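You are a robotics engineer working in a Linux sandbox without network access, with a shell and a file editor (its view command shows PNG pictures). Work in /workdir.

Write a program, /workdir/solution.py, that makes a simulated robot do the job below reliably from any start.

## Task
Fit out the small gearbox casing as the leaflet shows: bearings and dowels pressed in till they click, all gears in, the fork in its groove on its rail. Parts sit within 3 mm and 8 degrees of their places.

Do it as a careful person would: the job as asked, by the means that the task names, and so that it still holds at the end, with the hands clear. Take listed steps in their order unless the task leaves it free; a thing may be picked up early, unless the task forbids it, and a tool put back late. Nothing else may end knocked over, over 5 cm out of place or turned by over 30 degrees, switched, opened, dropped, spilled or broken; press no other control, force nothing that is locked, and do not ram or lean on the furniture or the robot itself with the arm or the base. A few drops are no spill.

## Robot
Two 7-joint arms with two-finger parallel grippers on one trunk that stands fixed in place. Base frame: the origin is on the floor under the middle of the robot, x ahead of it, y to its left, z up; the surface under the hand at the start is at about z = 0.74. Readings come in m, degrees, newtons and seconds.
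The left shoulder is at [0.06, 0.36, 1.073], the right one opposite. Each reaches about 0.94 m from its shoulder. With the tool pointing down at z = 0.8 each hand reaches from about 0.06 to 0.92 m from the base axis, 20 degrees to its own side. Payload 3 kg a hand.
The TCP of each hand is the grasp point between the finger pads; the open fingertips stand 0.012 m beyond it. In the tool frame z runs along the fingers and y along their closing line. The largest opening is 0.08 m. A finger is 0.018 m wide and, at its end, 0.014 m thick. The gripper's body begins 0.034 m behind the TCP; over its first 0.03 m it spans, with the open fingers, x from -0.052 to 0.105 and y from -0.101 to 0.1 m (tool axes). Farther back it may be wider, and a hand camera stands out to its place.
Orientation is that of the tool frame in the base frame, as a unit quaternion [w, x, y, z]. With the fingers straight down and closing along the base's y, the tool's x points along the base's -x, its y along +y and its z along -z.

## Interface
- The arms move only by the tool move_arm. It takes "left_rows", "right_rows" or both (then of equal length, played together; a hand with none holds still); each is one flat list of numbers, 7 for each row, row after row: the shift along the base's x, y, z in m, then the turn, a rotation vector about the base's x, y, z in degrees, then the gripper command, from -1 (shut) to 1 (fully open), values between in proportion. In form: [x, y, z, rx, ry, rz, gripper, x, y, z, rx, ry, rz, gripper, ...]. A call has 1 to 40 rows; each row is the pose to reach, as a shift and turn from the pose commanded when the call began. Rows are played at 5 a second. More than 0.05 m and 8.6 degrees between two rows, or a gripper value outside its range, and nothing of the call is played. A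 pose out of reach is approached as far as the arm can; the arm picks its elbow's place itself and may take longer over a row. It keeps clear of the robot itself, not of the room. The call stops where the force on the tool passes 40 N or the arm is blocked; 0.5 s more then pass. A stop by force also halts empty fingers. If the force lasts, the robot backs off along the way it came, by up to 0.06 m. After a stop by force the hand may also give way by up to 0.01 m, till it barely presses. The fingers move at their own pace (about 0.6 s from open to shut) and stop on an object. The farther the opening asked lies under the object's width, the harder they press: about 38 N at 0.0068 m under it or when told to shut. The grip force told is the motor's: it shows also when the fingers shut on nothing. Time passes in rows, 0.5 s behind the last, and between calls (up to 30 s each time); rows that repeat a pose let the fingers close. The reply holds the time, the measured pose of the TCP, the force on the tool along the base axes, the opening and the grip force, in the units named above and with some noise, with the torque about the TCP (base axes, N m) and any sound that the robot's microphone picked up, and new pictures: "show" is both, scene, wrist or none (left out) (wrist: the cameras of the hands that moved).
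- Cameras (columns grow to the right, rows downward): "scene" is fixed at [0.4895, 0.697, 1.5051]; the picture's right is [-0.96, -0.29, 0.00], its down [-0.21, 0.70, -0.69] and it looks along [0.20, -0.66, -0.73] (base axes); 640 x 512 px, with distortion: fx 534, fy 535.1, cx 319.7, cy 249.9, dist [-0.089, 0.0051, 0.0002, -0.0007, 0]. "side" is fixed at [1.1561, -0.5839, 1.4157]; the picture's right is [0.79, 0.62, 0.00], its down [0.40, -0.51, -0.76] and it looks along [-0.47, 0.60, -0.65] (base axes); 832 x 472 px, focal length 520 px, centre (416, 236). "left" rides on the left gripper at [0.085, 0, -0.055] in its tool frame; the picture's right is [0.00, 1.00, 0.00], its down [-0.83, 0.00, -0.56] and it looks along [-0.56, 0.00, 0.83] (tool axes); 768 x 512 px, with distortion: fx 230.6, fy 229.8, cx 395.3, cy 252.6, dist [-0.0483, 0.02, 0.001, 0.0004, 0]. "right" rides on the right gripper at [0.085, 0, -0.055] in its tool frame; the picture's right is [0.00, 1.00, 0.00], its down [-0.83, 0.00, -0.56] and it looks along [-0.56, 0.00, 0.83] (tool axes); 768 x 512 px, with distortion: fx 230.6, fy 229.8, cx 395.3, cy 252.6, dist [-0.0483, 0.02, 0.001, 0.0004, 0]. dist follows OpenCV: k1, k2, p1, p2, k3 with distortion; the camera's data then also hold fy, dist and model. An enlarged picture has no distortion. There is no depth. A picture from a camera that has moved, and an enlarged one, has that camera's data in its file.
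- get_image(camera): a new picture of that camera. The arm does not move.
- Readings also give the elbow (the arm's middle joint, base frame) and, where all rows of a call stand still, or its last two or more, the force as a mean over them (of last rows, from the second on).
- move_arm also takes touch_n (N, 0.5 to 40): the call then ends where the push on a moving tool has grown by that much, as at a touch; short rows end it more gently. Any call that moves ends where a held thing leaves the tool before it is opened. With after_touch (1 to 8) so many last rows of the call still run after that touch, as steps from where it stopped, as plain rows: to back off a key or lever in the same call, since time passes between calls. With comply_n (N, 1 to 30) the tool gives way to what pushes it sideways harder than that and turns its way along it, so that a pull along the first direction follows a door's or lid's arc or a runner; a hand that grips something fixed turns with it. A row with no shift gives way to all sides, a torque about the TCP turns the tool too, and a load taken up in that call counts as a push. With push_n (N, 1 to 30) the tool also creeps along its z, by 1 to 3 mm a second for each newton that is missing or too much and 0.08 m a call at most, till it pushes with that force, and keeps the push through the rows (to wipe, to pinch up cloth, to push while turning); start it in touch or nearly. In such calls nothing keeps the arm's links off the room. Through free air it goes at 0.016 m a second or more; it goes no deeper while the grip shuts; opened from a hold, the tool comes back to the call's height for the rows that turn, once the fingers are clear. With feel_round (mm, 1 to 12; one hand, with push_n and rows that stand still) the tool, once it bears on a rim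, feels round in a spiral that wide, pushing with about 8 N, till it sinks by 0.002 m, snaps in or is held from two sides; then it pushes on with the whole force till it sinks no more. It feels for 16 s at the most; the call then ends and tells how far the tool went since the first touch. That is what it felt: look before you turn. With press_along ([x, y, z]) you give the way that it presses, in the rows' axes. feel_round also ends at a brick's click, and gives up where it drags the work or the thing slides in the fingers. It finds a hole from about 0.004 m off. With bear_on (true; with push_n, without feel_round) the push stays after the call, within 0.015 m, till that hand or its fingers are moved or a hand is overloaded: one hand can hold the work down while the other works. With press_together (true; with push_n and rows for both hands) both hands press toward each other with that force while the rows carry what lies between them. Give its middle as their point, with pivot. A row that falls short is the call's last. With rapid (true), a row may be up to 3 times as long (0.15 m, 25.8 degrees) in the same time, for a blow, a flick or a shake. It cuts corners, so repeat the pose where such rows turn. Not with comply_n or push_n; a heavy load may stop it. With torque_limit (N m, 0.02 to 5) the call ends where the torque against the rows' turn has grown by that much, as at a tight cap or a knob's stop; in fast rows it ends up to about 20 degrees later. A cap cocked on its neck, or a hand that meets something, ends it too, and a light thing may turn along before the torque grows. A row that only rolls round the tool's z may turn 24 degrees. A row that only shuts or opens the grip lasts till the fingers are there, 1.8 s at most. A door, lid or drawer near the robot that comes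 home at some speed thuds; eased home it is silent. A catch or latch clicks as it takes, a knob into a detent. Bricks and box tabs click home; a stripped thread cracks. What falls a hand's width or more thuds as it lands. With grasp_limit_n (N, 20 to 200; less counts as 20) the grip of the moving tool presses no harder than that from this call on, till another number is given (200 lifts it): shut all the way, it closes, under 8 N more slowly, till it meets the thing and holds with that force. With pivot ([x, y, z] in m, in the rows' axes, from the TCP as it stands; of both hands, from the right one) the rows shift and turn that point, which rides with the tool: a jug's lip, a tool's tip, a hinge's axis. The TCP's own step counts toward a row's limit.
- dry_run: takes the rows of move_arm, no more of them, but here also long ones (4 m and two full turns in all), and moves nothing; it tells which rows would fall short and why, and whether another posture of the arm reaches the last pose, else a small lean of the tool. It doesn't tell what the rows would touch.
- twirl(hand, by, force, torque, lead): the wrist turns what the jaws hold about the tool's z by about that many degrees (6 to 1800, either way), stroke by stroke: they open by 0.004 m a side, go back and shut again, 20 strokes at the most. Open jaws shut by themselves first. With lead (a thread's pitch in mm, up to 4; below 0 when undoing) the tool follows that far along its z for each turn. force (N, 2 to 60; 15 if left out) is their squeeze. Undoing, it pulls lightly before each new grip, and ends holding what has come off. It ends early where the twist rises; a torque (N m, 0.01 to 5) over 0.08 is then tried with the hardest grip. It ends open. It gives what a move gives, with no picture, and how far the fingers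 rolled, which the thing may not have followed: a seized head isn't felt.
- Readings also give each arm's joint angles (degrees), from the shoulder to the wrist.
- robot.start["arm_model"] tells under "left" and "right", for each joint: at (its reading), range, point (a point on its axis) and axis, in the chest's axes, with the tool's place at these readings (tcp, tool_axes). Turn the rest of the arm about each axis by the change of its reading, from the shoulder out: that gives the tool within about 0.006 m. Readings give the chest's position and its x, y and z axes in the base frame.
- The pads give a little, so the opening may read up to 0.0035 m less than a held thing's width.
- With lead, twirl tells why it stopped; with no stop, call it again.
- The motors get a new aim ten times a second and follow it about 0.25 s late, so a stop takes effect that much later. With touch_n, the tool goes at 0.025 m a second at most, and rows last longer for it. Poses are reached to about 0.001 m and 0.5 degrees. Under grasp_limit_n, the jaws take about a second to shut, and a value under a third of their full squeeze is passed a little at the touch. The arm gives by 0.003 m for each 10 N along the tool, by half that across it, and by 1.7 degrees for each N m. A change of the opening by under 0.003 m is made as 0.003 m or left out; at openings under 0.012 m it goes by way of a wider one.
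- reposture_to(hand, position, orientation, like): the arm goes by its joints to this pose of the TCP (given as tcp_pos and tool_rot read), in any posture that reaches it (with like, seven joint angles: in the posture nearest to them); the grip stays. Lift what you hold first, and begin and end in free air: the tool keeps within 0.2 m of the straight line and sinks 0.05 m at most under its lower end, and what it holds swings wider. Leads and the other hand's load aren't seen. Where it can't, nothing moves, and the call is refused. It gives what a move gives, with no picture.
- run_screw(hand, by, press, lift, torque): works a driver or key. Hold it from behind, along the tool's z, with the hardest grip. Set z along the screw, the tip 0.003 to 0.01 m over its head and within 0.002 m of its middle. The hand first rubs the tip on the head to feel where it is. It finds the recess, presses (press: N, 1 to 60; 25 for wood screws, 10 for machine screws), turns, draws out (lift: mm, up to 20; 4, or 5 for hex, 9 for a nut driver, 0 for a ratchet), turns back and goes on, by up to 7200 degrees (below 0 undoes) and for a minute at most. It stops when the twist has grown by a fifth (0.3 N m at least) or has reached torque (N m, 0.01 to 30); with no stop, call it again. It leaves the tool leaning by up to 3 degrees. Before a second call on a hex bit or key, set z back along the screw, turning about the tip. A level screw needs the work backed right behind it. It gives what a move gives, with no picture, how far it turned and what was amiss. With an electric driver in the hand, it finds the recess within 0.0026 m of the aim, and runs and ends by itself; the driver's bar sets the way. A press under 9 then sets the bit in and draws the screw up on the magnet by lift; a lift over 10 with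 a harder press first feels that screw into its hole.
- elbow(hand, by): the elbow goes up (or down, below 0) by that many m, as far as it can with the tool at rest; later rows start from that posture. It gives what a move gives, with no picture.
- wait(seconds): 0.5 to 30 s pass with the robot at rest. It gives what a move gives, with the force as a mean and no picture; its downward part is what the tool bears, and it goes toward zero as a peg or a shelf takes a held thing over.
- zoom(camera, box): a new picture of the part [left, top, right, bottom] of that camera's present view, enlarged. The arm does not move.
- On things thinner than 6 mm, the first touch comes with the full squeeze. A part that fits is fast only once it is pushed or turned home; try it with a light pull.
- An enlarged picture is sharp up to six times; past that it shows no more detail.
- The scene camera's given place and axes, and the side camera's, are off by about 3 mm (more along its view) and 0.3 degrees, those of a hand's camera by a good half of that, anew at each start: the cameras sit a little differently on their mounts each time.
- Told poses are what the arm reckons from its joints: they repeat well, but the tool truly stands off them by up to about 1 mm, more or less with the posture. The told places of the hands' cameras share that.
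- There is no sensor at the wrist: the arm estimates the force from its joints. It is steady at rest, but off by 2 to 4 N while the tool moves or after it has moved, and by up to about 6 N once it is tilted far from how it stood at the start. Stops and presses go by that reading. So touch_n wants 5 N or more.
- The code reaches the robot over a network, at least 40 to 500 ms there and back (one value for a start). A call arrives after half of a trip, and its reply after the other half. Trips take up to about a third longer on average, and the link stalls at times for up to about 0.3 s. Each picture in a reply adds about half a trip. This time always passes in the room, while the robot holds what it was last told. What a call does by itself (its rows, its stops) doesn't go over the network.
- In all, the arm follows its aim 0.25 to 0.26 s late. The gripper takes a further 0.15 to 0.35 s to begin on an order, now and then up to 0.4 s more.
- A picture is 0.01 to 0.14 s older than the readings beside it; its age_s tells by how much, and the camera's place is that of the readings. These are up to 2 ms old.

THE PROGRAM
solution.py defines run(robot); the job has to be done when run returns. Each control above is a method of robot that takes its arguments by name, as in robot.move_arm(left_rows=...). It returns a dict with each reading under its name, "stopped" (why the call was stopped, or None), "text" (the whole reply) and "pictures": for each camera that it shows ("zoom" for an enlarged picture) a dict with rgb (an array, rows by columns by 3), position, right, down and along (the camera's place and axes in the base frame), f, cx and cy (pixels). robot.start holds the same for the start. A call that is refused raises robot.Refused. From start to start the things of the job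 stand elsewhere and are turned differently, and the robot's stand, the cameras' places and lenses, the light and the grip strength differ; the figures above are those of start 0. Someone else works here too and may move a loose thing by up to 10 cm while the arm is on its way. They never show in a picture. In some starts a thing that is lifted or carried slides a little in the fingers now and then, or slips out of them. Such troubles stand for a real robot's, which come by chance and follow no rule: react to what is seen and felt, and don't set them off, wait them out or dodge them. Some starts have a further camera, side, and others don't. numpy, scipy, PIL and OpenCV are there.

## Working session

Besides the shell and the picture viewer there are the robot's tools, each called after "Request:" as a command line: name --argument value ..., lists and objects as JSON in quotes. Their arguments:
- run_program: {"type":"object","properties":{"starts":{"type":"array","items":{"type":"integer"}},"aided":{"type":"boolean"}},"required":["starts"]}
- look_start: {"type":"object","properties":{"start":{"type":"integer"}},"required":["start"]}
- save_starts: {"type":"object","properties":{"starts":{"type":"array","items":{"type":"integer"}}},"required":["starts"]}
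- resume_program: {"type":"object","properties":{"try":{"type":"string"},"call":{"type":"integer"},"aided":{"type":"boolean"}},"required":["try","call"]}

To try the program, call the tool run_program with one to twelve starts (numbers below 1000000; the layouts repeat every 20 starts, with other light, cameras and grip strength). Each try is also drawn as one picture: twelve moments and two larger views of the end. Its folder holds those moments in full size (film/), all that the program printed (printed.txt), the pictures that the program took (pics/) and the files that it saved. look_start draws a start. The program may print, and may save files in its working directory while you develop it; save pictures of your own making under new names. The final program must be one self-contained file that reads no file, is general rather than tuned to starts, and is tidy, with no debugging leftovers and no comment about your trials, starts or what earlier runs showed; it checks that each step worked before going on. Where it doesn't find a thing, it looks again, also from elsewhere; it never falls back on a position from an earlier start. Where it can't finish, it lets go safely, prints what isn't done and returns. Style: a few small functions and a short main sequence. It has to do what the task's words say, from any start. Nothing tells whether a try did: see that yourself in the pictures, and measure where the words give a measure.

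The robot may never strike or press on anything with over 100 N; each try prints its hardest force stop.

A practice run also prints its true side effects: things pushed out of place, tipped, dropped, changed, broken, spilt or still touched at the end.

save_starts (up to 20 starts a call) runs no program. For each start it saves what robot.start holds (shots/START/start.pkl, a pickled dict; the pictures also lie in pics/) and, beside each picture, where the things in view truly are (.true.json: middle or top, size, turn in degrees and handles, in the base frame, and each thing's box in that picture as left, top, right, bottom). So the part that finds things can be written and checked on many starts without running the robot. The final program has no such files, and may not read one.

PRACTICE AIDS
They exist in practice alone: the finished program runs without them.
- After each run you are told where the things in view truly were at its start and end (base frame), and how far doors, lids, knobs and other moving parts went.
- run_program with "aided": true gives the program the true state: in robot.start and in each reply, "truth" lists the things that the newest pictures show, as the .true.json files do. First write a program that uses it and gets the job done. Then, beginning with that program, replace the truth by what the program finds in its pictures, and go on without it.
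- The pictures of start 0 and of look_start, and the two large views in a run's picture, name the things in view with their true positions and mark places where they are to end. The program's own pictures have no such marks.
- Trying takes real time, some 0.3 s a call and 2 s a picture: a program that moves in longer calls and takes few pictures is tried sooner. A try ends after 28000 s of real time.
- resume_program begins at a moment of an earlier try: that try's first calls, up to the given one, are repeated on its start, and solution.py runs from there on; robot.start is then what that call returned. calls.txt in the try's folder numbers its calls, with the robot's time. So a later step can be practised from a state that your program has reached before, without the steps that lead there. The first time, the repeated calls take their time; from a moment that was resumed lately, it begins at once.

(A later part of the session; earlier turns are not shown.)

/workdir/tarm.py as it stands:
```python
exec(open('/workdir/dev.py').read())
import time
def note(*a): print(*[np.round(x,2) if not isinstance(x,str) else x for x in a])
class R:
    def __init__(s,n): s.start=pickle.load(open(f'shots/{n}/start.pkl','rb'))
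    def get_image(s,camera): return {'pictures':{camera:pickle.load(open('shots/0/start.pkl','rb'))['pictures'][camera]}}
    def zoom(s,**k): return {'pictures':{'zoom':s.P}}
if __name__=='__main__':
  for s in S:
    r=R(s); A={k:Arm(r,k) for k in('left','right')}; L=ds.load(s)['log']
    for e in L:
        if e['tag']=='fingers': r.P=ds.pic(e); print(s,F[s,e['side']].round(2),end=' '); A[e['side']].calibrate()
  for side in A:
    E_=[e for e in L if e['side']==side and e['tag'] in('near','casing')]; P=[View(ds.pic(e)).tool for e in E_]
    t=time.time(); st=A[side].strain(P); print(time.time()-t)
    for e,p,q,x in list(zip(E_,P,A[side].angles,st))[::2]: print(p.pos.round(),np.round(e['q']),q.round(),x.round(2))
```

```bash
cd /workdir && cat src/d_arm.py src/e_plan.py
```

```text
DOWN = np.diag([-1.0, 1, -1])
ZOOM_WIDE, ZOOM_FINGERS = (175, 28, 615, 321), (245, 250, 545, 450)
# Edges of a fully open finger's pad, in the tool frame, and their dark sides.
PAD_EDGES = [((8.25, 49.75, 7.68), (8.34, 49.71, -4.73), -1), ((7.12, 48.39, -5.64), (-8.31, 48.32, -5.69), -1),
             ((-9.4, 47.31, -5.32), (-9.06, 40.38, -5.28), -1), ((8.2, 47.74, 10.01), (8.13, 39.44, 9.81), 1)]


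def tool_rot(coords):
    """The tool's axes from the last three of: x, y, z, lean about x and y, and yaw."""
    coords = np.asarray(coords, float)
    return turn(coords[..., 3:] * (1, 1, 0)) @ turn(coords[..., 5:] * UP) @ DOWN


class Arm:
    """One arm: its readings, motions, camera, and how comfortably it reaches a pose."""

    def __init__(self, robot, side):
        self.robot, self.side, self.sign = robot, side, 1 if side == 'left' else -1
        model = robot.start['arm_model'][side]
        chest = Pose(1000 * np.array(robot.start['chest position']), np.transpose(robot.start['chest axes']))
        self.joints = list(zip(np.array(model['axis']) @ chest.rot.T, chest(1000 * np.array(model['point']))))
        self.zero, self.limits = np.array(model['at']), np.array(model['range']).T
        self.limits[0, 3] += 30
        self.home = chest * Pose(1000 * np.array(model['tcp']), np.transpose(model['tool_axes']))
        self.shoulder = self.joints[0][1]
        self.rest = Pose(self.shoulder + (300, 100 * self.sign, -50), DOWN)
        self.lens = robot.get_image(camera=side)['pictures'][side]
        self.eye_fix, self.opening, self.clicked = np.zeros(3), 80.0, False
        self.read(robot.start)

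    def read(self, reply):
        w, x, y, z = reply[self.side + '_tool_rot']
        self.pose = Pose(1000 * np.array(reply[self.side + '_tcp_pos']), Rotation.from_quat((x, y, z, w)).as_matrix())
        self.width = 1000 * reply[self.side + '_grip_width']
        self.clicked |= any(sound in reply['text'].partition('heard:')[2] for sound in ('snap', 'click'))
        self.reply = reply  #D

    def coords(self, pose):
        """Position, lean and yaw of a tool pose, with the yaw counted within the wrist's range."""
        across = np.cross(-UP, pose.axis)
        lean = unit(across) * np.degrees(np.arctan2(np.linalg.norm(across), -pose.axis[2]))
        yaw = Pose(rot=turn(-lean) @ pose.rot @ DOWN).yaw
        middle = self.middle_yaw(pose.pos)
        return np.array([*pose.pos, *lean[:2], middle + (yaw - middle + 180) % 360 - 180])

    def middle_yaw(self, pos):
        out = pos - self.shoulder
        return np.degrees(np.arctan2(out[..., 1], out[..., 0])) - 45 * self.sign

    def forward(self, angles):
        """The TCP, the tool's axes and the Jacobian for each row of joint angles."""
        rot, pos, axes, points = np.tile(np.eye(3), (len(angles), 1, 1)), np.zeros(3), [], []
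        for (axis, point), angle in zip(self.joints, (angles - self.zero).T):
            axes.append(rot @ axis)
            points.append(rot @ point + pos)
            rot = rot @ turn(np.outer(angle, axis))
            pos = points[-1] - rot @ point
        tcp = rot @ self.home.pos + pos
        return tcp, rot @ self.home.rot, np.dstack([np.cross(axes, tcp - points) / 300, axes]).transpose(1, 2, 0)

    def strain(self, poses):
        """For each pose: 0 where the joints keep well off their limits, rising to far over 1 out of reach."""
        home, goals = self.coords(self.home), np.array([self.coords(p) for p in poses])
        (low, high), angles = self.limits, np.tile(self.zero, (len(goals), 1))
        for share in np.minimum(np.arange(1, 21) / 12, 1):
            aims = home + share * (goals - home)
            tcp, rot, jacobian = self.forward(angles)
            error = np.c_[(aims[:, :3] - tcp) / 300, Rotation.from_matrix(tool_rot(aims) @ rot.swapaxes(1, 2)).as_rotvec()]
            relax = 0.1 * (np.exp((low - angles) / 15) - np.exp((angles - high) / 15))[..., None]
            inverse = jacobian.swapaxes(1, 2) @ np.linalg.inv(jacobian @ jacobian.swapaxes(1, 2) + 0.002 * np.eye(6))
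            step = relax + inverse @ (error[..., None] - jacobian @ relax)
            angles = np.clip(angles + np.degrees(step[..., 0]), low, high)
        self.angles = angles  #D
        room = np.minimum(angles - low, high - angles).min(1)
        room = np.minimum(room, 170 - np.abs(goals[:, 5] - self.middle_yaw(goals[:, :3])))
        return 6 * np.clip(1 - room / 35, 0, 2) ** 3 + 300 * np.clip(np.linalg.norm(error, axis=1) - 0.005, 0, 1)

    def effort(self, pose):
        """A small cost for the way to a pose."""
        change = self.coords(pose) - self.coords(self.pose)
        return np.linalg.norm(change[:3]) / 1500 + np.linalg.norm(change[3:]) / 400

    def way(self, start, end, step):
        """The poses after start up to end, at most a step and 7 degrees apart."""
        first, change = self.coords(start), self.coords(end) - self.coords(start)
        count = int(np.ceil(max(np.linalg.norm(change[:3]) / step, np.linalg.norm(change[3:]) / 7, 1)))
        return [Pose(c[:3], tool_rot(c)) for c in first + np.outer(np.arange(1, count + 1) / count, change)]

    def play(self, poses, **options):
        """Plays one row for each pose; tells whether it ran to the end."""
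        rows = [[*(p.pos - self.pose.pos) / 1000, *Rotation.from_matrix(p.rot @ self.pose.rot.T).as_rotvec(degrees=True),
                 np.clip(self.opening / 40 - 1, -1, 1)] for p in poses]
        reply = self.robot.move_arm(**{self.side + '_rows': np.ravel(rows).tolist()}, **options)
        self.read(reply)
        log_play(self, poses, options)  #D
        return not reply['stopped']

    def move(self, *stops, step=40, **options):
        """Goes through these poses and comes to rest; tells whether nothing stopped it."""
        poses = [p for start, end in zip((self.pose, *stops), stops) for p in self.way(start, end, step)] + [stops[-1]]
        return all(self.play(poses[i:i + 18], **options) for i in range(0, len(poses), 18))

    def at(self, pose, slack):
        return np.linalg.norm(pose.pos - self.pose.pos) < slack and self.pose.angle_to(pose) < slack

    def settle(self, pose):
        """Goes to a pose nearby and takes out what error is left."""
        for _ in range(3):
            if not self.at(pose, 0.15) and not self.move(pose, step=10):
                raise Trouble('the hand was stopped')

    def lower(self, pose, step=2):
        """Goes slowly till it is there or meets something; tells whether it got there."""
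        for _ in range(4):
            before = self.pose
            if self.move(pose, step=step, touch_n=12) or self.at(before, 1):
                break
        return self.at(pose, 1.5)

    def set_opening(self, opening):
        self.opening = opening
        self.play([self.pose] * 2)

    def picture(self, box):
        return View(self.robot.zoom(camera=self.side, box=[float(v) for v in box])['pictures']['zoom'], self.eye_fix)

    def look(self, pts, margin=8):
        """An enlarged picture that takes in these points."""
        seen = (self.pose.inv()(pts) - CAMERA_AT) @ CAMERA_AXES.T
        depth = np.maximum(seen[:, 2:], 10)
        uv = (self.lens['cx'], self.lens['cy']) + self.lens['f'] * seen[:, :2] / depth
        pad, size = self.lens['f'] * margin / depth.mean(), np.array(self.lens['rgb'].shape[1::-1])
        half = np.array([1.5, 1]) * np.clip(((np.ptp(uv, axis=0) / 2 + pad) / (1.5, 1)).max(), 43, 170)
        middle = np.clip((uv.min(0) + uv.max(0)) / 2, half, size - half)
        return self.picture((*(middle - half), *(middle + half)))

    def calibrate(self):
        """Finds how the camera sits from where it sees the open fingers; tells whether it saw them well."""
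        self.eye_fix = np.zeros(3)
        view = self.picture(ZOOM_FINGERS)
        pads = [placed(np.vstack([line(np.multiply(a, (1, k, 1)), np.multiply(b, (1, k, 1)), 1, k * dark, step=1.2)
                                  for a, b, dark in PAD_EDGES]), view.tool) for k in (1, -1)]
        sights = [unit(pad[:, :3].mean(0) - view.eye) for pad in pads]
        shift = np.linalg.lstsq(np.vstack([np.eye(3) - np.outer(s, s) for s in sights]),
                                np.hstack([view.sweep(pad, 6) for pad in pads]), rcond=None)[0]
        for reach in (0.6, 0.4, 0.3, 0.3):
            across, off, clear = view.find_edges(placed(np.vstack(pads), Pose(shift)), reach)
            weight = clear / (1 + (2 * off / reach) ** 2)
            shift += np.linalg.lstsq(across * weight[:, None], off * weight, rcond=None)[0]
        self.eye_fix = -shift @ view.tool.rot
        note('calib', self.side, self.eye_fix, [w.mean() for w in np.split(weight, 2)])  #D
        return min(w.mean() for w in np.split(weight, 2)) > 0.45


class Relief:
    """The height of everything on the bench, on a millimetre grid in the casing's frame."""

    CORNER, SIZE = np.array([-450, -800]), (900, 1600)
    LEAFLET = (150, 110, -350, 220, 0.73, 265)  # its foot's x (likely, nearest), y limits, lean and height

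    def __init__(self, casing, parts, target=None):
        self.frame = casing.inv()
        bare = np.zeros(self.SIZE, np.float32)
        for x0, x1, y0, y1, top in FIXTURES:
            (i0, j0), (i1, j1) = self.cells((x0, y0)), self.cells((x1, y1))
            bare[i0:i1 + 1, j0:j1 + 1] = top
        wall = [self.cells(WALL)[:, ::-1].astype(np.int32)]
        cv2.polylines(cv2.fillPoly(bare, wall, 27), wall, True, 55.7, 9)
        for r, _, top, _, x, y in sorted(CASING.solids.tolist(), key=lambda solid: solid[2]):
            cv2.circle(bare, self.cells((x, y))[::-1].tolist(), round(r), top, -1)
        others = self.with_parts(bare, [part for part in parts if part is not target])
        likely, nearest = self.LEAFLET[:2]
        self.maps = {1: self.widened(self.with_parts(others, [target] if target else []), 1, likely),
                     3: self.widened(others, 3, nearest), 8: self.widened(others, 8, nearest)}

    def cells(self, pts):
        return np.clip(np.rint(np.asarray(pts)[..., :2] - self.CORNER).astype(int), 0, np.subtract(self.SIZE, 1))

    def with_parts(self, heights, parts):
        heights = heights.copy()
        for part in parts:
            pts = (self.frame * part.pose)(part.kind.cloud)
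            np.maximum.at(heights, tuple(self.cells(pts).T), pts[:, 2])
        return heights

    def widened(self, heights, margin, leaflet_foot):
        heights = cv2.dilate(heights, cv2.getStructuringElement(cv2.MORPH_ELLIPSE, (2 * margin + 1,) * 2))
        y0, y1, lean, top = self.LEAFLET[2:]
        slope = np.minimum((np.arange(self.SIZE[0]) + self.CORNER[0] - leaflet_foot) / lean, top)
        band = heights[:, y0 - self.CORNER[1]:y1 - self.CORNER[1]]
        np.maximum(band, slope[:, None], out=band)
        return heights

    def gap(self, pose, pts, margin):
        """How far these points, placed at that pose, stand above what lies within the margin around them."""
        pts = (self.frame * pose)(pts)
        return float((pts[:, 2] - self.maps[margin][tuple(self.cells(pts).T)]).min())

    def crowding(self, tool, opening):
        """A cost that grows as the hand comes near things beside it."""
        return sum(weight * np.clip(-self.gap(tool, hand_points(opening), margin) / 4, 0, 1)
                   for margin, weight in ((3, 1.2), (8, 0.4)))


TIP_GAP, FINGER_PLAY, FORK_RUN = 0.7, 6, 28


class Plan(NamedTuple):
    """How a part gets to a seat: the tool's pose at the pick, the part in the tool, and the part in the casing."""

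    cost: float
    arm: Arm
    pick: Pose
    hold: Pose
    seat: Seat
    home: Pose


def grips(part):
    """Part poses and tool poses that pinch the part across its axis, with the tool's pitch against that axis."""
    kind, poses = part.kind, [part.pose]
    if kind is not FORK and part.pose.tilt > 3:
        poses = [Pose(part.pose.pos, turn(np.degrees(np.arctan2(*part.pose.axis[1::-1])) * UP) @ turn((0, part.pose.tilt, 0)))]
    if kind.two_way:
        poses.append(poses[0] * Pose(kind.shape.height * UP, turn((180, 0, 0))))
    for pose in poses:
        pitches = [p for p in range(-85, 86, 5) if abs(p) < max(pose.tilt + 5, 21) and (p % 10 == 0 or abs(p) > 50)]
        for pitch in pitches:
            for spin in range(0, 360, 15):
                tool = pose * Pose(kind.grip * UP, turn(spin * UP) @ turn((0, pitch, 0)) @ DOWN)
                if tool.tilt > 139 and abs(tool.rot[2, 1]) < 0.25:
                    yield pose, tool, pitch


def contact(kind, hold):
    """The length of the part's side that the pads bear on when they hold it so."""
    x, _, z = hold(np.outer(np.arange(1, kind.shape.height, 0.5), UP)).T
    return 0.5 * np.count_nonzero((np.abs(x) < 8) & (z > -5) & (z < 11.5))


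def picks(arms, relief, part):
    """The best pick for each arm and each way of holding the part: cost, arm, tool pose and the part in the tool."""
    kind, opening, options = part.kind, part.kind.width + FINGER_PLAY, []
    for pose, tool, pitch in grips(part):
        tool = tool.raised(max(0, TIP_GAP - relief.gap(tool, hand_points(opening), 1)))
        hold = tool.inv() * pose
        if contact(kind, hold) >= 2.5:
            cost = 4 / contact(kind, hold) + relief.crowding(tool, opening) + 0.4 * ((180 - tool.tilt) / 20) ** 2
            options.append((cost + 10 * tool.rot[2, 1] ** 2, tool, hold, len(options) if kind is FORK else pitch))
    best = {}
    for arm in arms if options else ():
        for (cost, tool, hold, way), strain in zip(options, arm.strain([o[1] for o in options])):
            cost += strain + arm.effort(tool)
            if cost < best.get((arm, way), (8,))[0]:
                best[arm, way] = cost, arm, tool, hold
    return sorted(best.values(), key=lambda pick: pick[0])


def shortfall(relief, tool, kind):
    """How far above the pose that has the part home the fingers must let go."""
    return max(0.5, TIP_GAP - relief.gap(tool, hand_points(kind.width + FINGER_PLAY), 1))


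def places(relief, casing, seat, hold):
    """The cost and the part's pose in the casing for each turn at which a part held so can go into its seat."""
    for spin in [0] if seat.kind is FORK else range(0, 360, 15):
        home = seat.pose * Pose(rot=turn(spin * UP))
        tool = casing * home * hold.inv()
        short = shortfall(relief, tool, seat.kind)
        if short < seat.mouth - seat.foot - 2.5:
            crowding = relief.crowding(tool.raised(short), seat.kind.width + FINGER_PLAY)
            yield short / 15 + crowding + 0.6 * ((180 - tool.tilt) / 45) ** 2, home


def plans(arms, relief, casing, part, seats):
    """All workable ways to take the part to one of these seats."""
    options = [Plan(cost + more, arm, pick, hold, seat, home) for cost, arm, pick, hold in picks(arms, relief, part)
               for seat in seats for more, home in places(relief, casing, seat, hold)]
    for arm in {plan.arm for plan in options}:
        own = [(plan, casing * plan.home * plan.hold.inv()) for plan in options if plan.arm is arm]
        for (plan, place), strain in zip(own, arm.strain([place for _, place in own])):
            if strain < 6:
                yield plan._replace(cost=plan.cost + strain + plan.pick.angle_to(place) / 800)
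```

```bash
cd /workdir && cat src/f_bench.py src/g_work.py src/h_main.py src/z_debug.py
```

```text
SIGHT = unit(CAMERA_AXES[2] - 0.33 * CAMERA_AXES[1])
SURVEY = [(-45, y, 12) for y in range(-380, 480, 170)]


def levelled(pose, pivot):
    """The pose without its tilt; the pivot, a point of its own frame, stays where it is."""
    rot = turn(pose.yaw * UP)
    return Pose(pose(pivot) - rot @ pivot, rot)


def at_rest(kind, pose):
    """The pose made exactly upright or lying where it is nearly so."""
    middle = kind.core.mean(0)
    for tilt in (0, 90):
        if abs(pose.tilt - tilt) < 110 / kind.size:
            rot = turn(unit(np.cross(UP, pose.axis)) * (tilt - pose.tilt)) @ pose.rot
            return Pose(pose(middle) - rot @ middle, rot)
    return None


class Bench:
    """What is known of the casing and the parts, and the moving and looking that keep it up to date."""

    def __init__(self, robot):
        self.arms = [Arm(robot, 'left'), Arm(robot, 'right')]
        self.casing, self.loose, self.fitted = None, [], {}

    def relief(self, target=None):
        return Relief(self.casing, self.loose + list(self.fitted.values()), target)

    def screens(self, arm, but=None):
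        """What may stand between the arm's camera and a thing."""
        return [(hand_screen(round(arm.width)), arm.pose), (CASING, self.casing)] + [
            (part.kind.shape, part.pose) for part in self.loose + list(self.fitted.values())
            if part is not but and np.linalg.norm((part.middle - arm.pose.pos)[:2]) < 160]

    def travel(self, arm, goal, load=None):
        """Brings an arm to a pose over everything in between; the other arm stands back first."""
        for other in self.arms:
            if other is not arm and goal is not arm.rest and not other.at(other.rest, 10):
                self.travel(other, other.rest)
        stops = [goal]
        if self.casing:
            relief, pts = self.relief(), hand_points(round(max(arm.width, arm.opening)))
            pts = pts if load is None else np.vstack([pts, load])
            height = max(p.pos[2] - relief.gap(p, pts, 8) for p in [arm.pose] + arm.way(arm.pose, goal, 15)) + 18
            corners = [p.raised(height - p.pos[2]) for p in (arm.pose, goal) if p.pos[2] < height - 2]
            stops = [p for p in corners for _ in range(2)] + stops
        if not arm.move(*stops, step=40 if load is None else 30) or not arm.at(goal, 5):
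            raise Trouble('the hand did not get where it was to go')

    def go_to_best(self, options, arms=None):
        """Brings the arm that suits to the cheapest of these costs and tool poses."""
        relief, (costs, tools) = self.relief(), zip(*options)
        costs = np.add(costs, [relief.crowding(tool, 0) for tool in tools])
        totals = [(cost + arm.effort(tool) + 1.5 * (arm not in (arms or self.arms)), arm, tool) for arm in self.arms
                  for cost, tool in zip(costs + arm.strain(tools), tools)]
        total, arm, tool = min(totals, key=lambda t: t[0])
        if total > 10:
            raise Trouble('the place is out of reach')
        self.travel(arm, tool)
        return arm

    def view_of(self, target, distance, yaw=0, arms=None):
        """Looks at a point from that far off, with the hand at about that yaw."""
        options = []
        for more in range(-180, 180, 30):
            for pitch in (0, -15):
                rot = turn((yaw + more) * UP) @ turn((0, pitch, 0)) @ DOWN
                options.append((abs(more) / 60 - pitch / 20, Pose(target - rot @ (CAMERA_AT + distance * SIGHT), rot)))
        arm = self.go_to_best(options, arms)
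        if arm.opening < 80:
            arm.set_opening(80)
        return arm, arm.picture(ZOOM_WIDE)

    def start(self):
        """Calibrates the cameras, finds the casing and surveys the parts."""
        for arm in self.arms:
            for shift in ((0, 0, 0), (-60, 0, 0), (-40, -120 * arm.sign, 30), (100, -60 * arm.sign, 0), (0, 0, 0)):
                if arm.calibrate():
                    break
                self.travel(arm, arm.rest.shifted(shift))
        self.find_casing()
        for spot in SURVEY:
            self.inspect(self.casing(spot), 300, 210)

    def find_casing(self):
        for arm, x, y in ((0, 535, 0), (1, 535, -150), (0, 535, 200), (1, 650, -100), (0, 400, 100)):
            self.travel(self.arms[arm], Pose((x, y, TABLE_Z + 350), DOWN))
            pose, quality = find_casing(self.arms[arm].picture(ZOOM_WIDE))
            note('casing', pose.pos, pose.yaw, quality)  #D
            if quality > 0.4:
                self.casing = levelled(pose, 50 * UP)
                _, view = self.view_of(self.casing(45 * UP), 190)
                if self.refit_casing(view, 50 * UP, [(CASING, self.casing)], reaches=(3, 2, 1.2, 0.7, 0.4)):
                    return
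        raise Trouble('the casing was not found')

    def refit_casing(self, view, pivot, screens, reaches=(1.8, 1.2, 0.7, 0.4, 0.3)):
        """Places the casing anew from a picture, truest at the pivot; tells whether the picture bore it out."""
        pose, quality = fit([view], CASING, self.casing, (2, 2, 1.5, 0.25, 0.25, 0.5), Pose(self.casing(pivot)),
                            screens, reaches)
        note('refit', pose(pivot) - self.casing(pivot), pose.yaw, pose.tilt, quality)  #D
        show('casing', view, CASING, pose, screens)  #D
        if quality > 0.25:
            self.casing = levelled(pose, np.array(pivot))
        return quality > 0.25

    def inspect(self, target, distance, radius, yaw=0, arms=None, inside=False):
        """Looks for loose parts around a point and notes them; gives the arm, the picture and the parts seen."""
        arm, view = self.view_of(target, distance, yaw, arms)
        kinds = {seat.kind for seat in JOB if seat not in self.fitted}
        seen = [part for part in Finder(view, self.casing).parts(kinds, target, radius, inside)
                if not any(other.covers(part, view.eye) for other in self.fitted.values())]
        for part in seen:
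            same = [old for old in self.loose if part.covers(old, view.eye) or old.covers(part, view.eye)]
            if distance < 250 or all(old.score < part.score for old in same):
                self.loose = [old for old in self.loose if old not in same] + [part]
        show_parts(self, view, seen)  #D
        return arm, view, seen

    def candidates(self, kind):
        """The parts noted of that kind, best first, with a search all over the bench whenever none is left."""
        spots = [(self.casing(np.add(spot, shift)), yaw) for yaw, shift in ((0, (0, 85, 0)), (180, (-10, 0, 0)))
                 for spot in SURVEY]
        while True:
            parts = [part for part in self.loose if part.kind is kind]
            if parts:
                yield max(parts, key=lambda part: part.score)
            elif spots:
                spot, yaw = spots.pop(0)
                self.inspect(spot, 260, 210, yaw)
            else:
                return

    def locate(self, seat):
        """Finds a part for that seat and makes sure of it from close by; gives the arm, its picture and the part."""
        for noted in self.candidates(seat.kind):
            ends = np.array([noted.middle, self.casing(seat.pose.pos)])
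            nearer = min(self.arms, key=lambda arm: np.linalg.norm(ends - arm.shoulder, axis=1).max())
            inside = in_casing(self.casing.inv()(noted.middle), 15)
            arm, view, seen = self.inspect(noted.middle, 190, 140, arms=[nearer], inside=inside)
            self.loose = [part for part in self.loose if part is not noted]
            for part in seen:
                if part.kind is seat.kind and np.linalg.norm(part.middle - noted.middle) < 25:
                    return arm, view, part
        raise Trouble(f'no {seat.kind.name} was found')

    def look_close(self, arm, part, earlier):
        """Measures a part from where the hand stands, together with earlier pictures of it."""
        kind, screens = part.kind, self.screens(arm, part)
        view = arm.look(part.pose(kind.shape.skin))
        pose = part.pose.shifted(view.sweep(view.visible(kind.shape, part.pose, screens), 3))
        pose, quality = fit([view], kind.shape, pose, (2, 2, 2, 4, 4, 4), screens=screens)
        note('close', kind.name, quality / kind.usual, pose(kind.core.mean(0)) - part.middle, pose.tilt)  #D
        show('close', view, kind.shape, pose, screens)  #D
        if quality < 0.4 * kind.usual:
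            raise Trouble(f'the {kind.name} is no longer where it was seen')
        views = [*earlier, view]
        pose, _ = fit(views, kind.shape, pose, (2, 2, 2, 4, 4, 4), screens=screens[1:])
        if at_rest(kind, pose):
            pose, _ = fit(views, kind.shape, at_rest(kind, pose), (1, 1, 1, 0.02, 0.02, 3), screens=screens[1:])
        part.pose, part.middle = pose, pose(kind.core.mean(0))
        compare('part', self, arm, kind, pose)  #D


def choose_plan(bench, part, seat, arms):
    """The best way to the seat, or else to a hole where the part can be taken anew."""
    relief = bench.relief(part)
    stands = [s for s in STANDS if s.kind is part.kind and s.at != seat.at and not any(
        np.linalg.norm((p.middle - bench.casing(s.pose.pos))[:2]) < 25 for p in bench.loose)]
    options = list(plans(arms, relief, bench.casing, part, [seat] + stands))
    if not options:
        raise Trouble(f'there is no room to take the {part.kind.name}')
    plan = min(options, key=lambda plan: plan.cost + 1.5 * (plan.seat != seat))
    note_plan(bench, plan)  #D
    return plan


def pick(bench, seat):
    """Finds a part for the seat and grips it; gives the plan that it was taken by."""
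    looker, view, part = bench.locate(seat)
    plan = choose_plan(bench, part, seat, bench.arms)
    arm, kind = plan.arm, part.kind
    arm.opening = kind.width + FINGER_PLAY
    bench.travel(arm, plan.pick.raised(42))
    bench.look_close(arm, part, [view] if arm is looker else [])
    plan = choose_plan(bench, part, seat, [arm])
    bench.travel(arm, plan.pick.raised(42))
    arm.settle(plan.pick.raised(20))
    if not arm.lower(plan.pick, step=4):
        raise Trouble(f'the fingers met something at the {kind.name}')
    arm.set_opening(0)
    if not holds(arm, kind):
        raise Trouble(f'the fingers missed the {kind.name}')
    bench.loose.remove(part)
    return plan._replace(hold=centred(arm.pose.inv() * part.pose, kind))


def holds(arm, kind):
    return abs(arm.width - (kind.width - 1)) < 2.5


def centred(hold, kind):
    """The part in the tool once the pads have pushed its axis into the plane between them."""
    point = (kind.grip - 6) * UP
    rot = turn(np.degrees(np.cross(hold.axis, unit(hold.axis * (1, 0, 1))))) @ hold.rot
    return Pose(hold(point) * (1, 0, 1) - rot @ point, rot)


def look_in_hand(arm, kind, hold):
    """Measures how the part sits in the fingers."""
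    if not holds(arm, kind):
        raise Trouble(f'the {kind.name} has slipped out')
    screens = [(hand_screen(round(arm.width)), arm.pose)]
    view = arm.look((arm.pose * hold)(kind.shape.skin), margin=12)
    pivot = hold(hold.inv()(6 * UP) * UP)
    frame = arm.pose * Pose(pivot, np.c_[np.cross((0, 1, 0), hold.axis), (0, 1, 0), hold.axis])
    pose, quality = fit([view], kind.shape, arm.pose * hold, (0.6, 0.15, 0.8, 0.2, 1, 3), frame, screens)
    note_hold(arm, kind, hold, pose, frame, quality)  #D
    show('hand', view, kind.shape, pose, screens)  #D
    return arm.pose.inv() * pose


def aim(bench, plan):
    """Measures the casing and the part in the hand; gives the plan with the part as it is held now."""
    arm, seat = plan.arm, plan.seat
    hold = look_in_hand(arm, seat.kind, plan.hold)
    mouth = np.array([*seat.at, seat.mouth])
    near = CASING.edges[np.linalg.norm(CASING.edges[:, :3] - mouth, axis=1) < 110, :3]
    if len(near):
        view = arm.look(bench.casing(near), margin=4)
        bench.refit_casing(view, mouth, bench.screens(arm) + [(seat.kind.shape, arm.pose * hold)])
    return plan._replace(hold=hold)


def carry(bench, plan):
    """Brings the part over its seat and lines it up; gives the plan and the tool's pose with the part home."""
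    arm, seat = plan.arm, plan.seat
    back = -FORK_RUN * (seat.kind is FORK) * bench.casing.rot[:, 1]
    entry = seat.mouth - seat.foot

    def place():
        return bench.casing * plan.home * plan.hold.inv()

    bench.travel(arm, place().shifted(back).raised(entry + 45), plan.hold(seat.kind.shape.skin))
    plan = aim(bench, plan)
    arm.settle(place().shifted(back).raised(entry + 45))
    if not arm.lower(place().shifted(back).raised(entry + 10), step=5):
        raise Trouble(f'the {seat.kind.name} met something over its seat')
    plan = aim(bench, plan)
    return plan, place()


def insert(bench, plan, place):
    """Lowers the part into its seat, feeling round for the hole if it stands on the rim."""
    arm, seat = plan.arm, plan.seat
    short = shortfall(bench.relief(), place, seat.kind)
    arm.settle(place.raised(seat.mouth - seat.foot + 3))
    compare('over', bench, arm, seat.kind, arm.pose * plan.hold)  #D
    if not arm.lower(place.raised(short)):
        arm.play([arm.pose] * 5, push_n=12, feel_round=3, press_along=[0, 0, -1])
    note('depth', arm.pose.pos - place.pos, short)  #D
    if arm.pose.pos[2] - place.pos[2] > short + 2:
        raise Trouble(f'the {seat.kind.name} did not go in')


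def slide_in(bench, plan, place):
    """Slides the fork sideways into its groove and lowers it on the rail's boss."""
    arm, level = plan.arm, place.raised(1.6)
    start = level.shifted(-FORK_RUN * bench.casing.rot[:, 1])
    arm.settle(start.raised(12))
    arm.settle(start)
    if not arm.lower(level):
        arm.move(level, step=2, comply_n=4)
    if not arm.at(level, 2):
        raise Trouble('the fork did not go into its groove')
    arm.settle(place.raised(0.6))


def check(bench, arm, seat, home):
    """Looks whether the part that was let go sits in its seat; gives it as it is seen."""
    kind, screens = seat.kind, bench.screens(arm)
    view = arm.look(home(kind.shape.skin))
    pose, quality = fit([view], kind.shape, home, (1, 1, 2, 2, 2, 2), screens=screens, reaches=(1.8, 1.2, 0.7, 0.4))
    off = home.inv() * pose
    note('check', seat.name, quality / kind.usual, off(kind.core.mean(0)) - kind.core.mean(0), off.tilt)  #D
    show('check', view, kind.shape, pose, screens)  #D
    compare('check', bench, arm, kind, pose)  #D
    return Part(kind, pose), quality > 0.4 * kind.usual and np.linalg.norm(off.pos) < 3 and off.tilt < 6


def press(bench, seat):
    """Presses a part home with the shut fingers till it clicks."""
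    top = bench.casing((*seat.at, seat.foot + seat.kind.shape.height + 1))
    arm = bench.go_to_best([(0, Pose(top + 42 * UP, turn(yaw * UP) @ DOWN)) for yaw in range(0, 360, 15)])
    goal = Pose(top + 12 * UP, arm.pose.rot)
    arm.set_opening(0)
    arm.settle(goal.raised(12))
    arm.lower(goal.raised(1.5), step=3)
    arm.play([arm.pose] * 12, push_n=30)
    note('press', arm.pose.pos - goal.pos, arm.clicked)  #D
    arm.move(goal.raised(30))
    if not any(arm.clicked for arm in bench.arms):
        raise Trouble(f'the {seat.name} did not click')


def fit_part(bench, seat):
    """One go at a seat: it ends with the part home, or stood where it can be taken anew."""
    for arm in bench.arms:
        arm.clicked = False
    plan, place = carry(bench, pick(bench, seat))
    (slide_in if seat.kind is FORK else insert)(bench, plan, place)
    arm = plan.arm
    arm.set_opening(seat.kind.width + FINGER_PLAY)
    arm.move(arm.pose.raised(42), step=15)
    part, seated = check(bench, arm, plan.seat, place * plan.hold)
    if not seated or plan.seat != seat:
        bench.loose.append(part)
        return
    bench.fitted[seat] = Part(seat.kind, bench.casing * seat.pose)
    if seat.pressed:
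        press(bench, seat)


def run(robot):
    bench = Bench(robot)
    watch(bench, robot)  #D
    try:
        bench.start()
        for seat in JOB:
            for _ in range(4):
                if seat not in bench.fitted:
                    note('=====', seat.name)  #D
                    fit_part(bench, seat)
    except Trouble as trouble:
        print(trouble)
    for arm in bench.arms:
        bench.travel(arm, arm.rest)
    finish(bench)  #D


import pickle, time
DBG = dict(n=0, truth={}, t0=time.process_time(), clock=0)
TRUE_NAME = {'ring magnet': 'ring magnet', 'final drive wheel': 'final drive wheel', 'layshaft': 'two-gear layshaft', 'reverse gear': 'reverse gear', 'drive shaft': 'grooved drive shaft', 'selector fork': 'bronze selector fork', 'selector rail': 'selector rail', 'red bearing': 'red-sealed bearing', 'small bearing': 'small sealed bearing', 'dowel': 'locating dowel'}
LOG = open('log.txt', 'w', buffering=1)
def fmt(x):
    if isinstance(x, (str, bool, np.bool_)) or x is None: return str(x)
    if np.ndim(x): return '(' + ' '.join('%.1f' % v if abs(v) > 5 else '%.2f' % v for v in x) + ')'
    return '%.2f' % x
def note(*a): LOG.write('%5.0f ' % DBG['clock'] + ' '.join(map(fmt, a)) + '\n')
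class Spy:
    def __init__(s, robot): s.robot = robot
    def __getattr__(s, k):
        v = getattr(s.robot, k)
        if k not in ('move_arm', 'zoom'): return v
        def f(**kw):
            r = v(**kw); DBG['clock'] = r.get('clock', DBG['clock']); DBG['calls'] = DBG.get('calls', 0) + 1
            if k == 'zoom': DBG['truth'] = r.get('truth', []); DBG['pic'] = r['pictures']['zoom']; DBG['z'] = DBG.get('z', 0) + 1
            return r
        return f
def watch(bench, robot):
    DBG['bench'] = bench
    for a in bench.arms: a.robot = Spy(robot)
def log_play(arm, poses, options):
    r = arm.reply
    extra = [l[:150] for l in r['text'].split('\n') if not l.startswith(('clock', 'left_', 'right_', 'chest', 'right joints', 'left joints', 'stops so', 'truth'))]
    err = arm.pose.pos - poses[-1].pos
    if options or extra or np.abs(err).max() > 1.5:
        note('   mv', arm.side[0], str(len(poses)), ','.join(options), 'at', arm.pose.pos, 'err', err, arm.pose.angle_to(poses[-1]), 'F', r[arm.side + '_ft_force'], 'w', arm.width, ' | '.join(extra))
def overlay(view, E, im=None):
    im = view.rgb.copy() if im is None else im
    for u in view.project(E[:, :3]): cv2.circle(im, tuple((u * 16).astype(int).tolist()), 18, (0, 255, 0), -1, cv2.LINE_AA, 4)
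    return im
def keep(tag, im, data):
    DBG['n'] += 1; name = 'd%03d_%s' % (DBG['n'], tag); cv2.imwrite(name + '.jpg', im[:, :, ::-1]); note('      pic', name, 'call', str(DBG['calls'] + 2))
    DBG.setdefault('data', {})[name] = dict(data, P={k: v for k, v in DBG['pic'].items() if k != 'rgb'}, z=DBG['z'], truth=DBG['truth'])
    pickle.dump(DBG['data'], open('data.pkl', 'wb'))
def pz(p): return (p.pos, p.rot)
def show(tag, view, shape, pose, screens):
    b = DBG['bench']
    keep(tag, overlay(view, view.visible(shape, pose, screens)), dict(pose=pz(pose), eye=view.eye, casing=pz(b.casing), width=[a.width for a in b.arms], tools=[pz(a.pose) for a in b.arms], hold=DBG.get('hold')))
def show_parts(bench, view, seen):
    im = view.rgb.copy()
    for p in seen:
        overlay(view, view.visible(p.kind.shape, p.pose)[::2], im); u = view.project(p.middle).astype(int)
        cv2.putText(im, '%s %.2f' % (p.kind.name[:12], p.score), (int(u[0]) - 30, int(u[1]) - 25), 0, 0.45, (255, 255, 0), 1, cv2.LINE_AA)
    note('seen', '; '.join('%s %.2f %s t%.0f' % (p.kind.name, p.score, fmt(bench.casing.inv()(p.middle)), p.pose.tilt) for p in seen))
    keep('seen', im, dict(eye=view.eye, casing=pz(bench.casing)))
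def compare(tag, bench, arm, kind, pose):
    c = pose([20, 0, 14] if kind is FORK else [0, 0, round(kind.shape.height + 0.6) / 2])
    T = [t for t in DBG['truth'] if t['name'] == TRUE_NAME[kind.name]]
    low = pose(kind.cloud); low = (low[:, 2] - ground(bench.casing, low)).min()
    msg = ['  ', tag, 'est', c, 'tilt', pose.tilt, 'low', low]
    if T and tag != 'over':
        t = min(T, key=lambda t: np.linalg.norm(np.array(t['centre']) * 1000 - c)); msg += ['est-true', c - np.array(t['centre']) * 1000, 'true tilt', t['tilt']]
    note(*msg)
def note_plan(bench, p):
    place = bench.casing * p.home * p.hold.inv()
    note('plan %.1f %s pick(y%.0f t%.0f) place(y%.0f t%.0f) -> %s contact %.1f' % (p.cost, p.arm.side[0], p.arm.coords(p.pick)[5], 180 - p.pick.tilt, p.arm.coords(place)[5], 180 - place.tilt, p.seat.name, contact(p.seat.kind, p.hold)))
def note_hold(arm, kind, hold, pose, frame, quality):
    d = frame.inv() * pose * (arm.pose * hold).inv() * frame
    DBG['hold'] = (kind.name, pz(hold))
    note('hold', quality / kind.usual, 'shift', d.pos, 'rot', Rotation.from_matrix(d.rot).as_rotvec(degrees=True), 'w', arm.width)
    compare('hand', DBG['bench'], arm, kind, pose)
def finish(bench):
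    print('fitted', len(bench.fitted), 'clock', DBG['clock'], 'cpu %.0f' % (time.process_time() - DBG['t0']), 'calls', DBG['calls'])
```

```bash
cd /workdir && cat fset.py dev.py tplan.py x1.py; ls runs
```

```text
"""test set for the Finder: (tag, view, casing, target, radius, truth parts)"""
from tplan import *
import os
def true_parts(truth,casing,loose_only=True):
    P=[Part(KIND[NAME[t['name']]],truepose(t)) for t in truth if t['name'] in NAME and abs(t['centre'][1]*1000-casing.pos[1])<650]
    return P
def old_set(starts=S):
    for s in starts:
        casing,parts=layout(s); L=ds.load(s)['log']
        for i,e in enumerate(L):
            if e['tag'] in('survey','wide') and not(s==17 and e['tag']=='wide'):
                v=View(ds.pic(e),F[s,e['side']]); wide=e['tag']=='wide'
                yield f'{s}{e["tag"][0]}{i}',v,casing,(np.array(e['t']['centre'])*1000 if wide else v.ground_point((384,256),752)),(60 if wide else 190),parts,[]
def load(d,name,D=None):
    D=D or pickle.load(open(d+'/data.pkl','rb')); e=D[name]; P=dict(e['P'])
    P['rgb']=cv2.imread(sorted(glob.glob(d+'/pics/*_zoom.png'))[e['z']-1])[:,:,::-1].copy(); v=View(P); v.eye=e['eye']; return v,e
def new_set(pat):
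    for d in sorted(glob.glob('runs/'+pat)):
        D=pickle.load(open(d+'/data.pkl','rb'))
        for name in D:
            if name.endswith('seen') and D[name]['truth']:
                v,e=load(d,name,D); casing=Pose(*e['casing']); parts=true_parts(e['truth'],casing)
                fitted=[p for p in parts if in_casing(casing.inv()(p.middle),30) and p.middle[2]>768]
                t=v.ground_point((384,256),752); yield d[5:]+'/'+name,v,casing,t,(140 if np.linalg.norm(t-v.eye)<245 else 190),[p for p in parts if p not in fitted],fitted
import sys,pickle,glob; sys.path.insert(0,'/workdir')
exec(''.join(open(f).read() for f in sorted(glob.glob('/workdir/src/[a-d]_*.py'))))
import ds
F={k:v+[-.5,.1,-.2] for k,v in pickle.load(open('/workdir/fix.pkl','rb')).items()}; F[13,'left']=np.array([.36,-1.13,-2.07])
S=(0,4,9,15,1,5,7,8,11,13,16,17,18)
_N={'ring magnet':'magnet','final drive wheel':'wheel','two-gear layshaft':'layshaft','reverse gear':'reverse gear','grooved drive shaft':'drive shaft','bronze selector fork':'fork','selector rail':'rail','red-sealed bearing':'red bearing','small sealed bearing':'small bearing','locating dowel':'dowel'}
KINDS=list({s.kind:0 for s in JOB}); KIND={'magnet':MAGNET,'wheel':WHEEL,'layshaft':LAYSHAFT,'reverse gear':REVERSE_GEAR,'drive shaft':DRIVE_SHAFT,'fork':FORK,'rail':RAIL,'red bearing':BIG_BEARING,'small bearing':SMALL_BEARING,'dowel':DOWEL}; NAME=_N; SHAPES={k:v.shape for k,v in KIND.items()}
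def mid(kind,p): return p([20,0,14] if kind is FORK else [0,0,kind.shape.height/2])
def truepose(t):
    k=NAME[t['name']]; c=np.array(t['centre'])*1000; h=t['size'][2]*1000
    if k=='fork': R=turn([0,0,t['yaw']+180])@turn([0,t['tilt'],0]); return Pose(c-R@[20,0,14],R)
    R=turn([0,0,t['yaw']])@turn([t['tilt'],0,0]); return Pose(c-R@[0,0,h/2],R)
def draw(v,E,im=None,col=(0,255,0)):
    im=v.rgb.copy() if im is None else im
    for u in v.project(E[:,:3]): cv2.circle(im,tuple((u*16).astype(int).tolist()),20,col,-1,cv2.LINE_AA,4)
    return im
def instances(kind):
    for s in S:
        L=ds.load(s)['log']
        for i,e in enumerate(L):
            if e['tag']=='wide' and NAME[e['t']['name']]==kind and not(s==17 and kind=='wheel'): yield s,e['t'],[View(ds.pic(x),F[s,x['side']]) for x in L[i:i+3]]
from tarm import *
exec(open('src/e_plan.py').read())
import json
def layout(i):
    th={}
    for f in glob.glob(f'shots/{i}/pics/*.true.json'):
        for t in json.load(open(f))['things']: th[(t['name'],tuple(t['centre']))]=t
    b=[t for t in th.values() if t['name']=='casing parts board'][0]['centre']
    casing=Pose([b[0]*1000+35,b[1]*1000+5,740]); parts=[]
    for t in th.values():
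        if t['name'] in NAME and abs(t['centre'][1]-b[1])<.65:
            p=Part(KIND[NAME[t['name']]],truepose(t))
            if all(np.linalg.norm(p.middle-o.middle)>8 for o in parts): parts.append(p)
    return casing,parts
def desc(p): return '%.1f %s pick(y%.0f t%.0f) place(y%.0f t%.0f) short %.1f %s'%(p.cost,p.arm.side[0],p.arm.coords(p.pick)[5],180-p.pick.tilt,p.arm.coords(p.place)[5],180-p.place.tilt,p.short,p.seat.name if p.seat in STANDS else '')
if __name__=='__main__':
  for i in map(int,sys.argv[1:]):
    r=R(i); A=[Arm(r,k) for k in('left','right')]; casing,parts=layout(i); fitted=[]; t=time.time(); print('start',i,casing.pos)
    for seat in JOB:
        part=[p for p in parts if p.kind is seat.kind][0]
        rel=Relief(casing,parts+fitted,part)
        P=sorted(plans(A,rel,casing,part,[seat]),key=lambda p:p.cost); Q=[]
        if not P or P[0].cost>2.5: Q=sorted(plans(A,rel,casing,part,[s for s in STANDS if s.kind is seat.kind and seat.name!='near dowel']),key=lambda p:p.cost)
        if len(sys.argv)<4 or not P or P[0].cost>1.7: print('  ',seat.name,'t%.0f'%part.pose.tilt,desc(P[0]) if P else 'NONE','|',desc(Q[0]) if Q else '')
        parts.remove(part); fitted.append(Part(seat.kind,casing*seat.pose))
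    print('   time %.1f'%(time.time()-t))
def run(robot):
    bench=Bench(robot); watch(bench,robot); L,A=bench.arms; A.opening=0
    def say(t): print(t,A.pose.pos.round(1),A.coords(A.pose)[3:].round(1),A.reply['right_ft_force'],A.reply['right_joint angles'],A.reply['right_elbow'],A.reply['stopped'])
    say('start')
    L.move(Pose((450,80,900),tool_rot([0,0,0,0,0,-90])@turn((0,25,0))))
    def pic():
        robot.get_image(camera='left'); robot.get_image(camera='scene')
    p=A.pose; print(A.strain([p.raised(-k) for k in (0,30,60,90)]),A.angles.round())
    for k in range(8):
        ok=A.move(A.pose.raised(-12),step=4,touch_n=10); say(k)
        if not ok: break
    pic(); A.move(A.pose.raised(50)); A.move(A.rest)
    L.move(Pose((600,200,900),DOWN))
    def raw(rows,**k):
        r=robot.move_arm(left_rows=np.ravel([[*np.array(d)/1000,0,0,0,1] for d in rows]).tolist(),**k); L.read(r); return L.coords(L.pose)
    c0=raw([(0,0,0)]*3); cmd=np.zeros(3); out=[]
    for d,k in [((0,0,0),{})]*3+[((.5,0,0),{})]*3+[((0,0,-10),{})]*2+[((0,0,0),{})]*2+[((0,0,10),{})]*2+[((0,0,-6),dict(touch_n=12))]*2+[((0,-.5,0),{})]*2+[((0,0,0),{})]:
        c=raw([d,d],**k); cmd+=d; print(d,(c-c0-np.r_[cmd,0,0,0]).round(2), (1000*np.array(robot.get_image(camera='left')['pictures']['left']['position'])-L.pose(CAMERA_AT)).round(2))
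    for k in range(3):
        L.read(robot.wait(seconds=1)); print('wait',(L.coords(L.pose)-c0-np.r_[cmd,0,0,0]).round(2))
002_start14
003_start19
004_start19
005_start19
006_start19
007_start19
008_start19
010_start0
010_start15
010_start4
010_start9
011_start1
011_start11
011_start13
011_start16
011_start17
011_start18
011_start5
011_start7
011_start8
012_start0
012_start14
012_start19
013_start19
```

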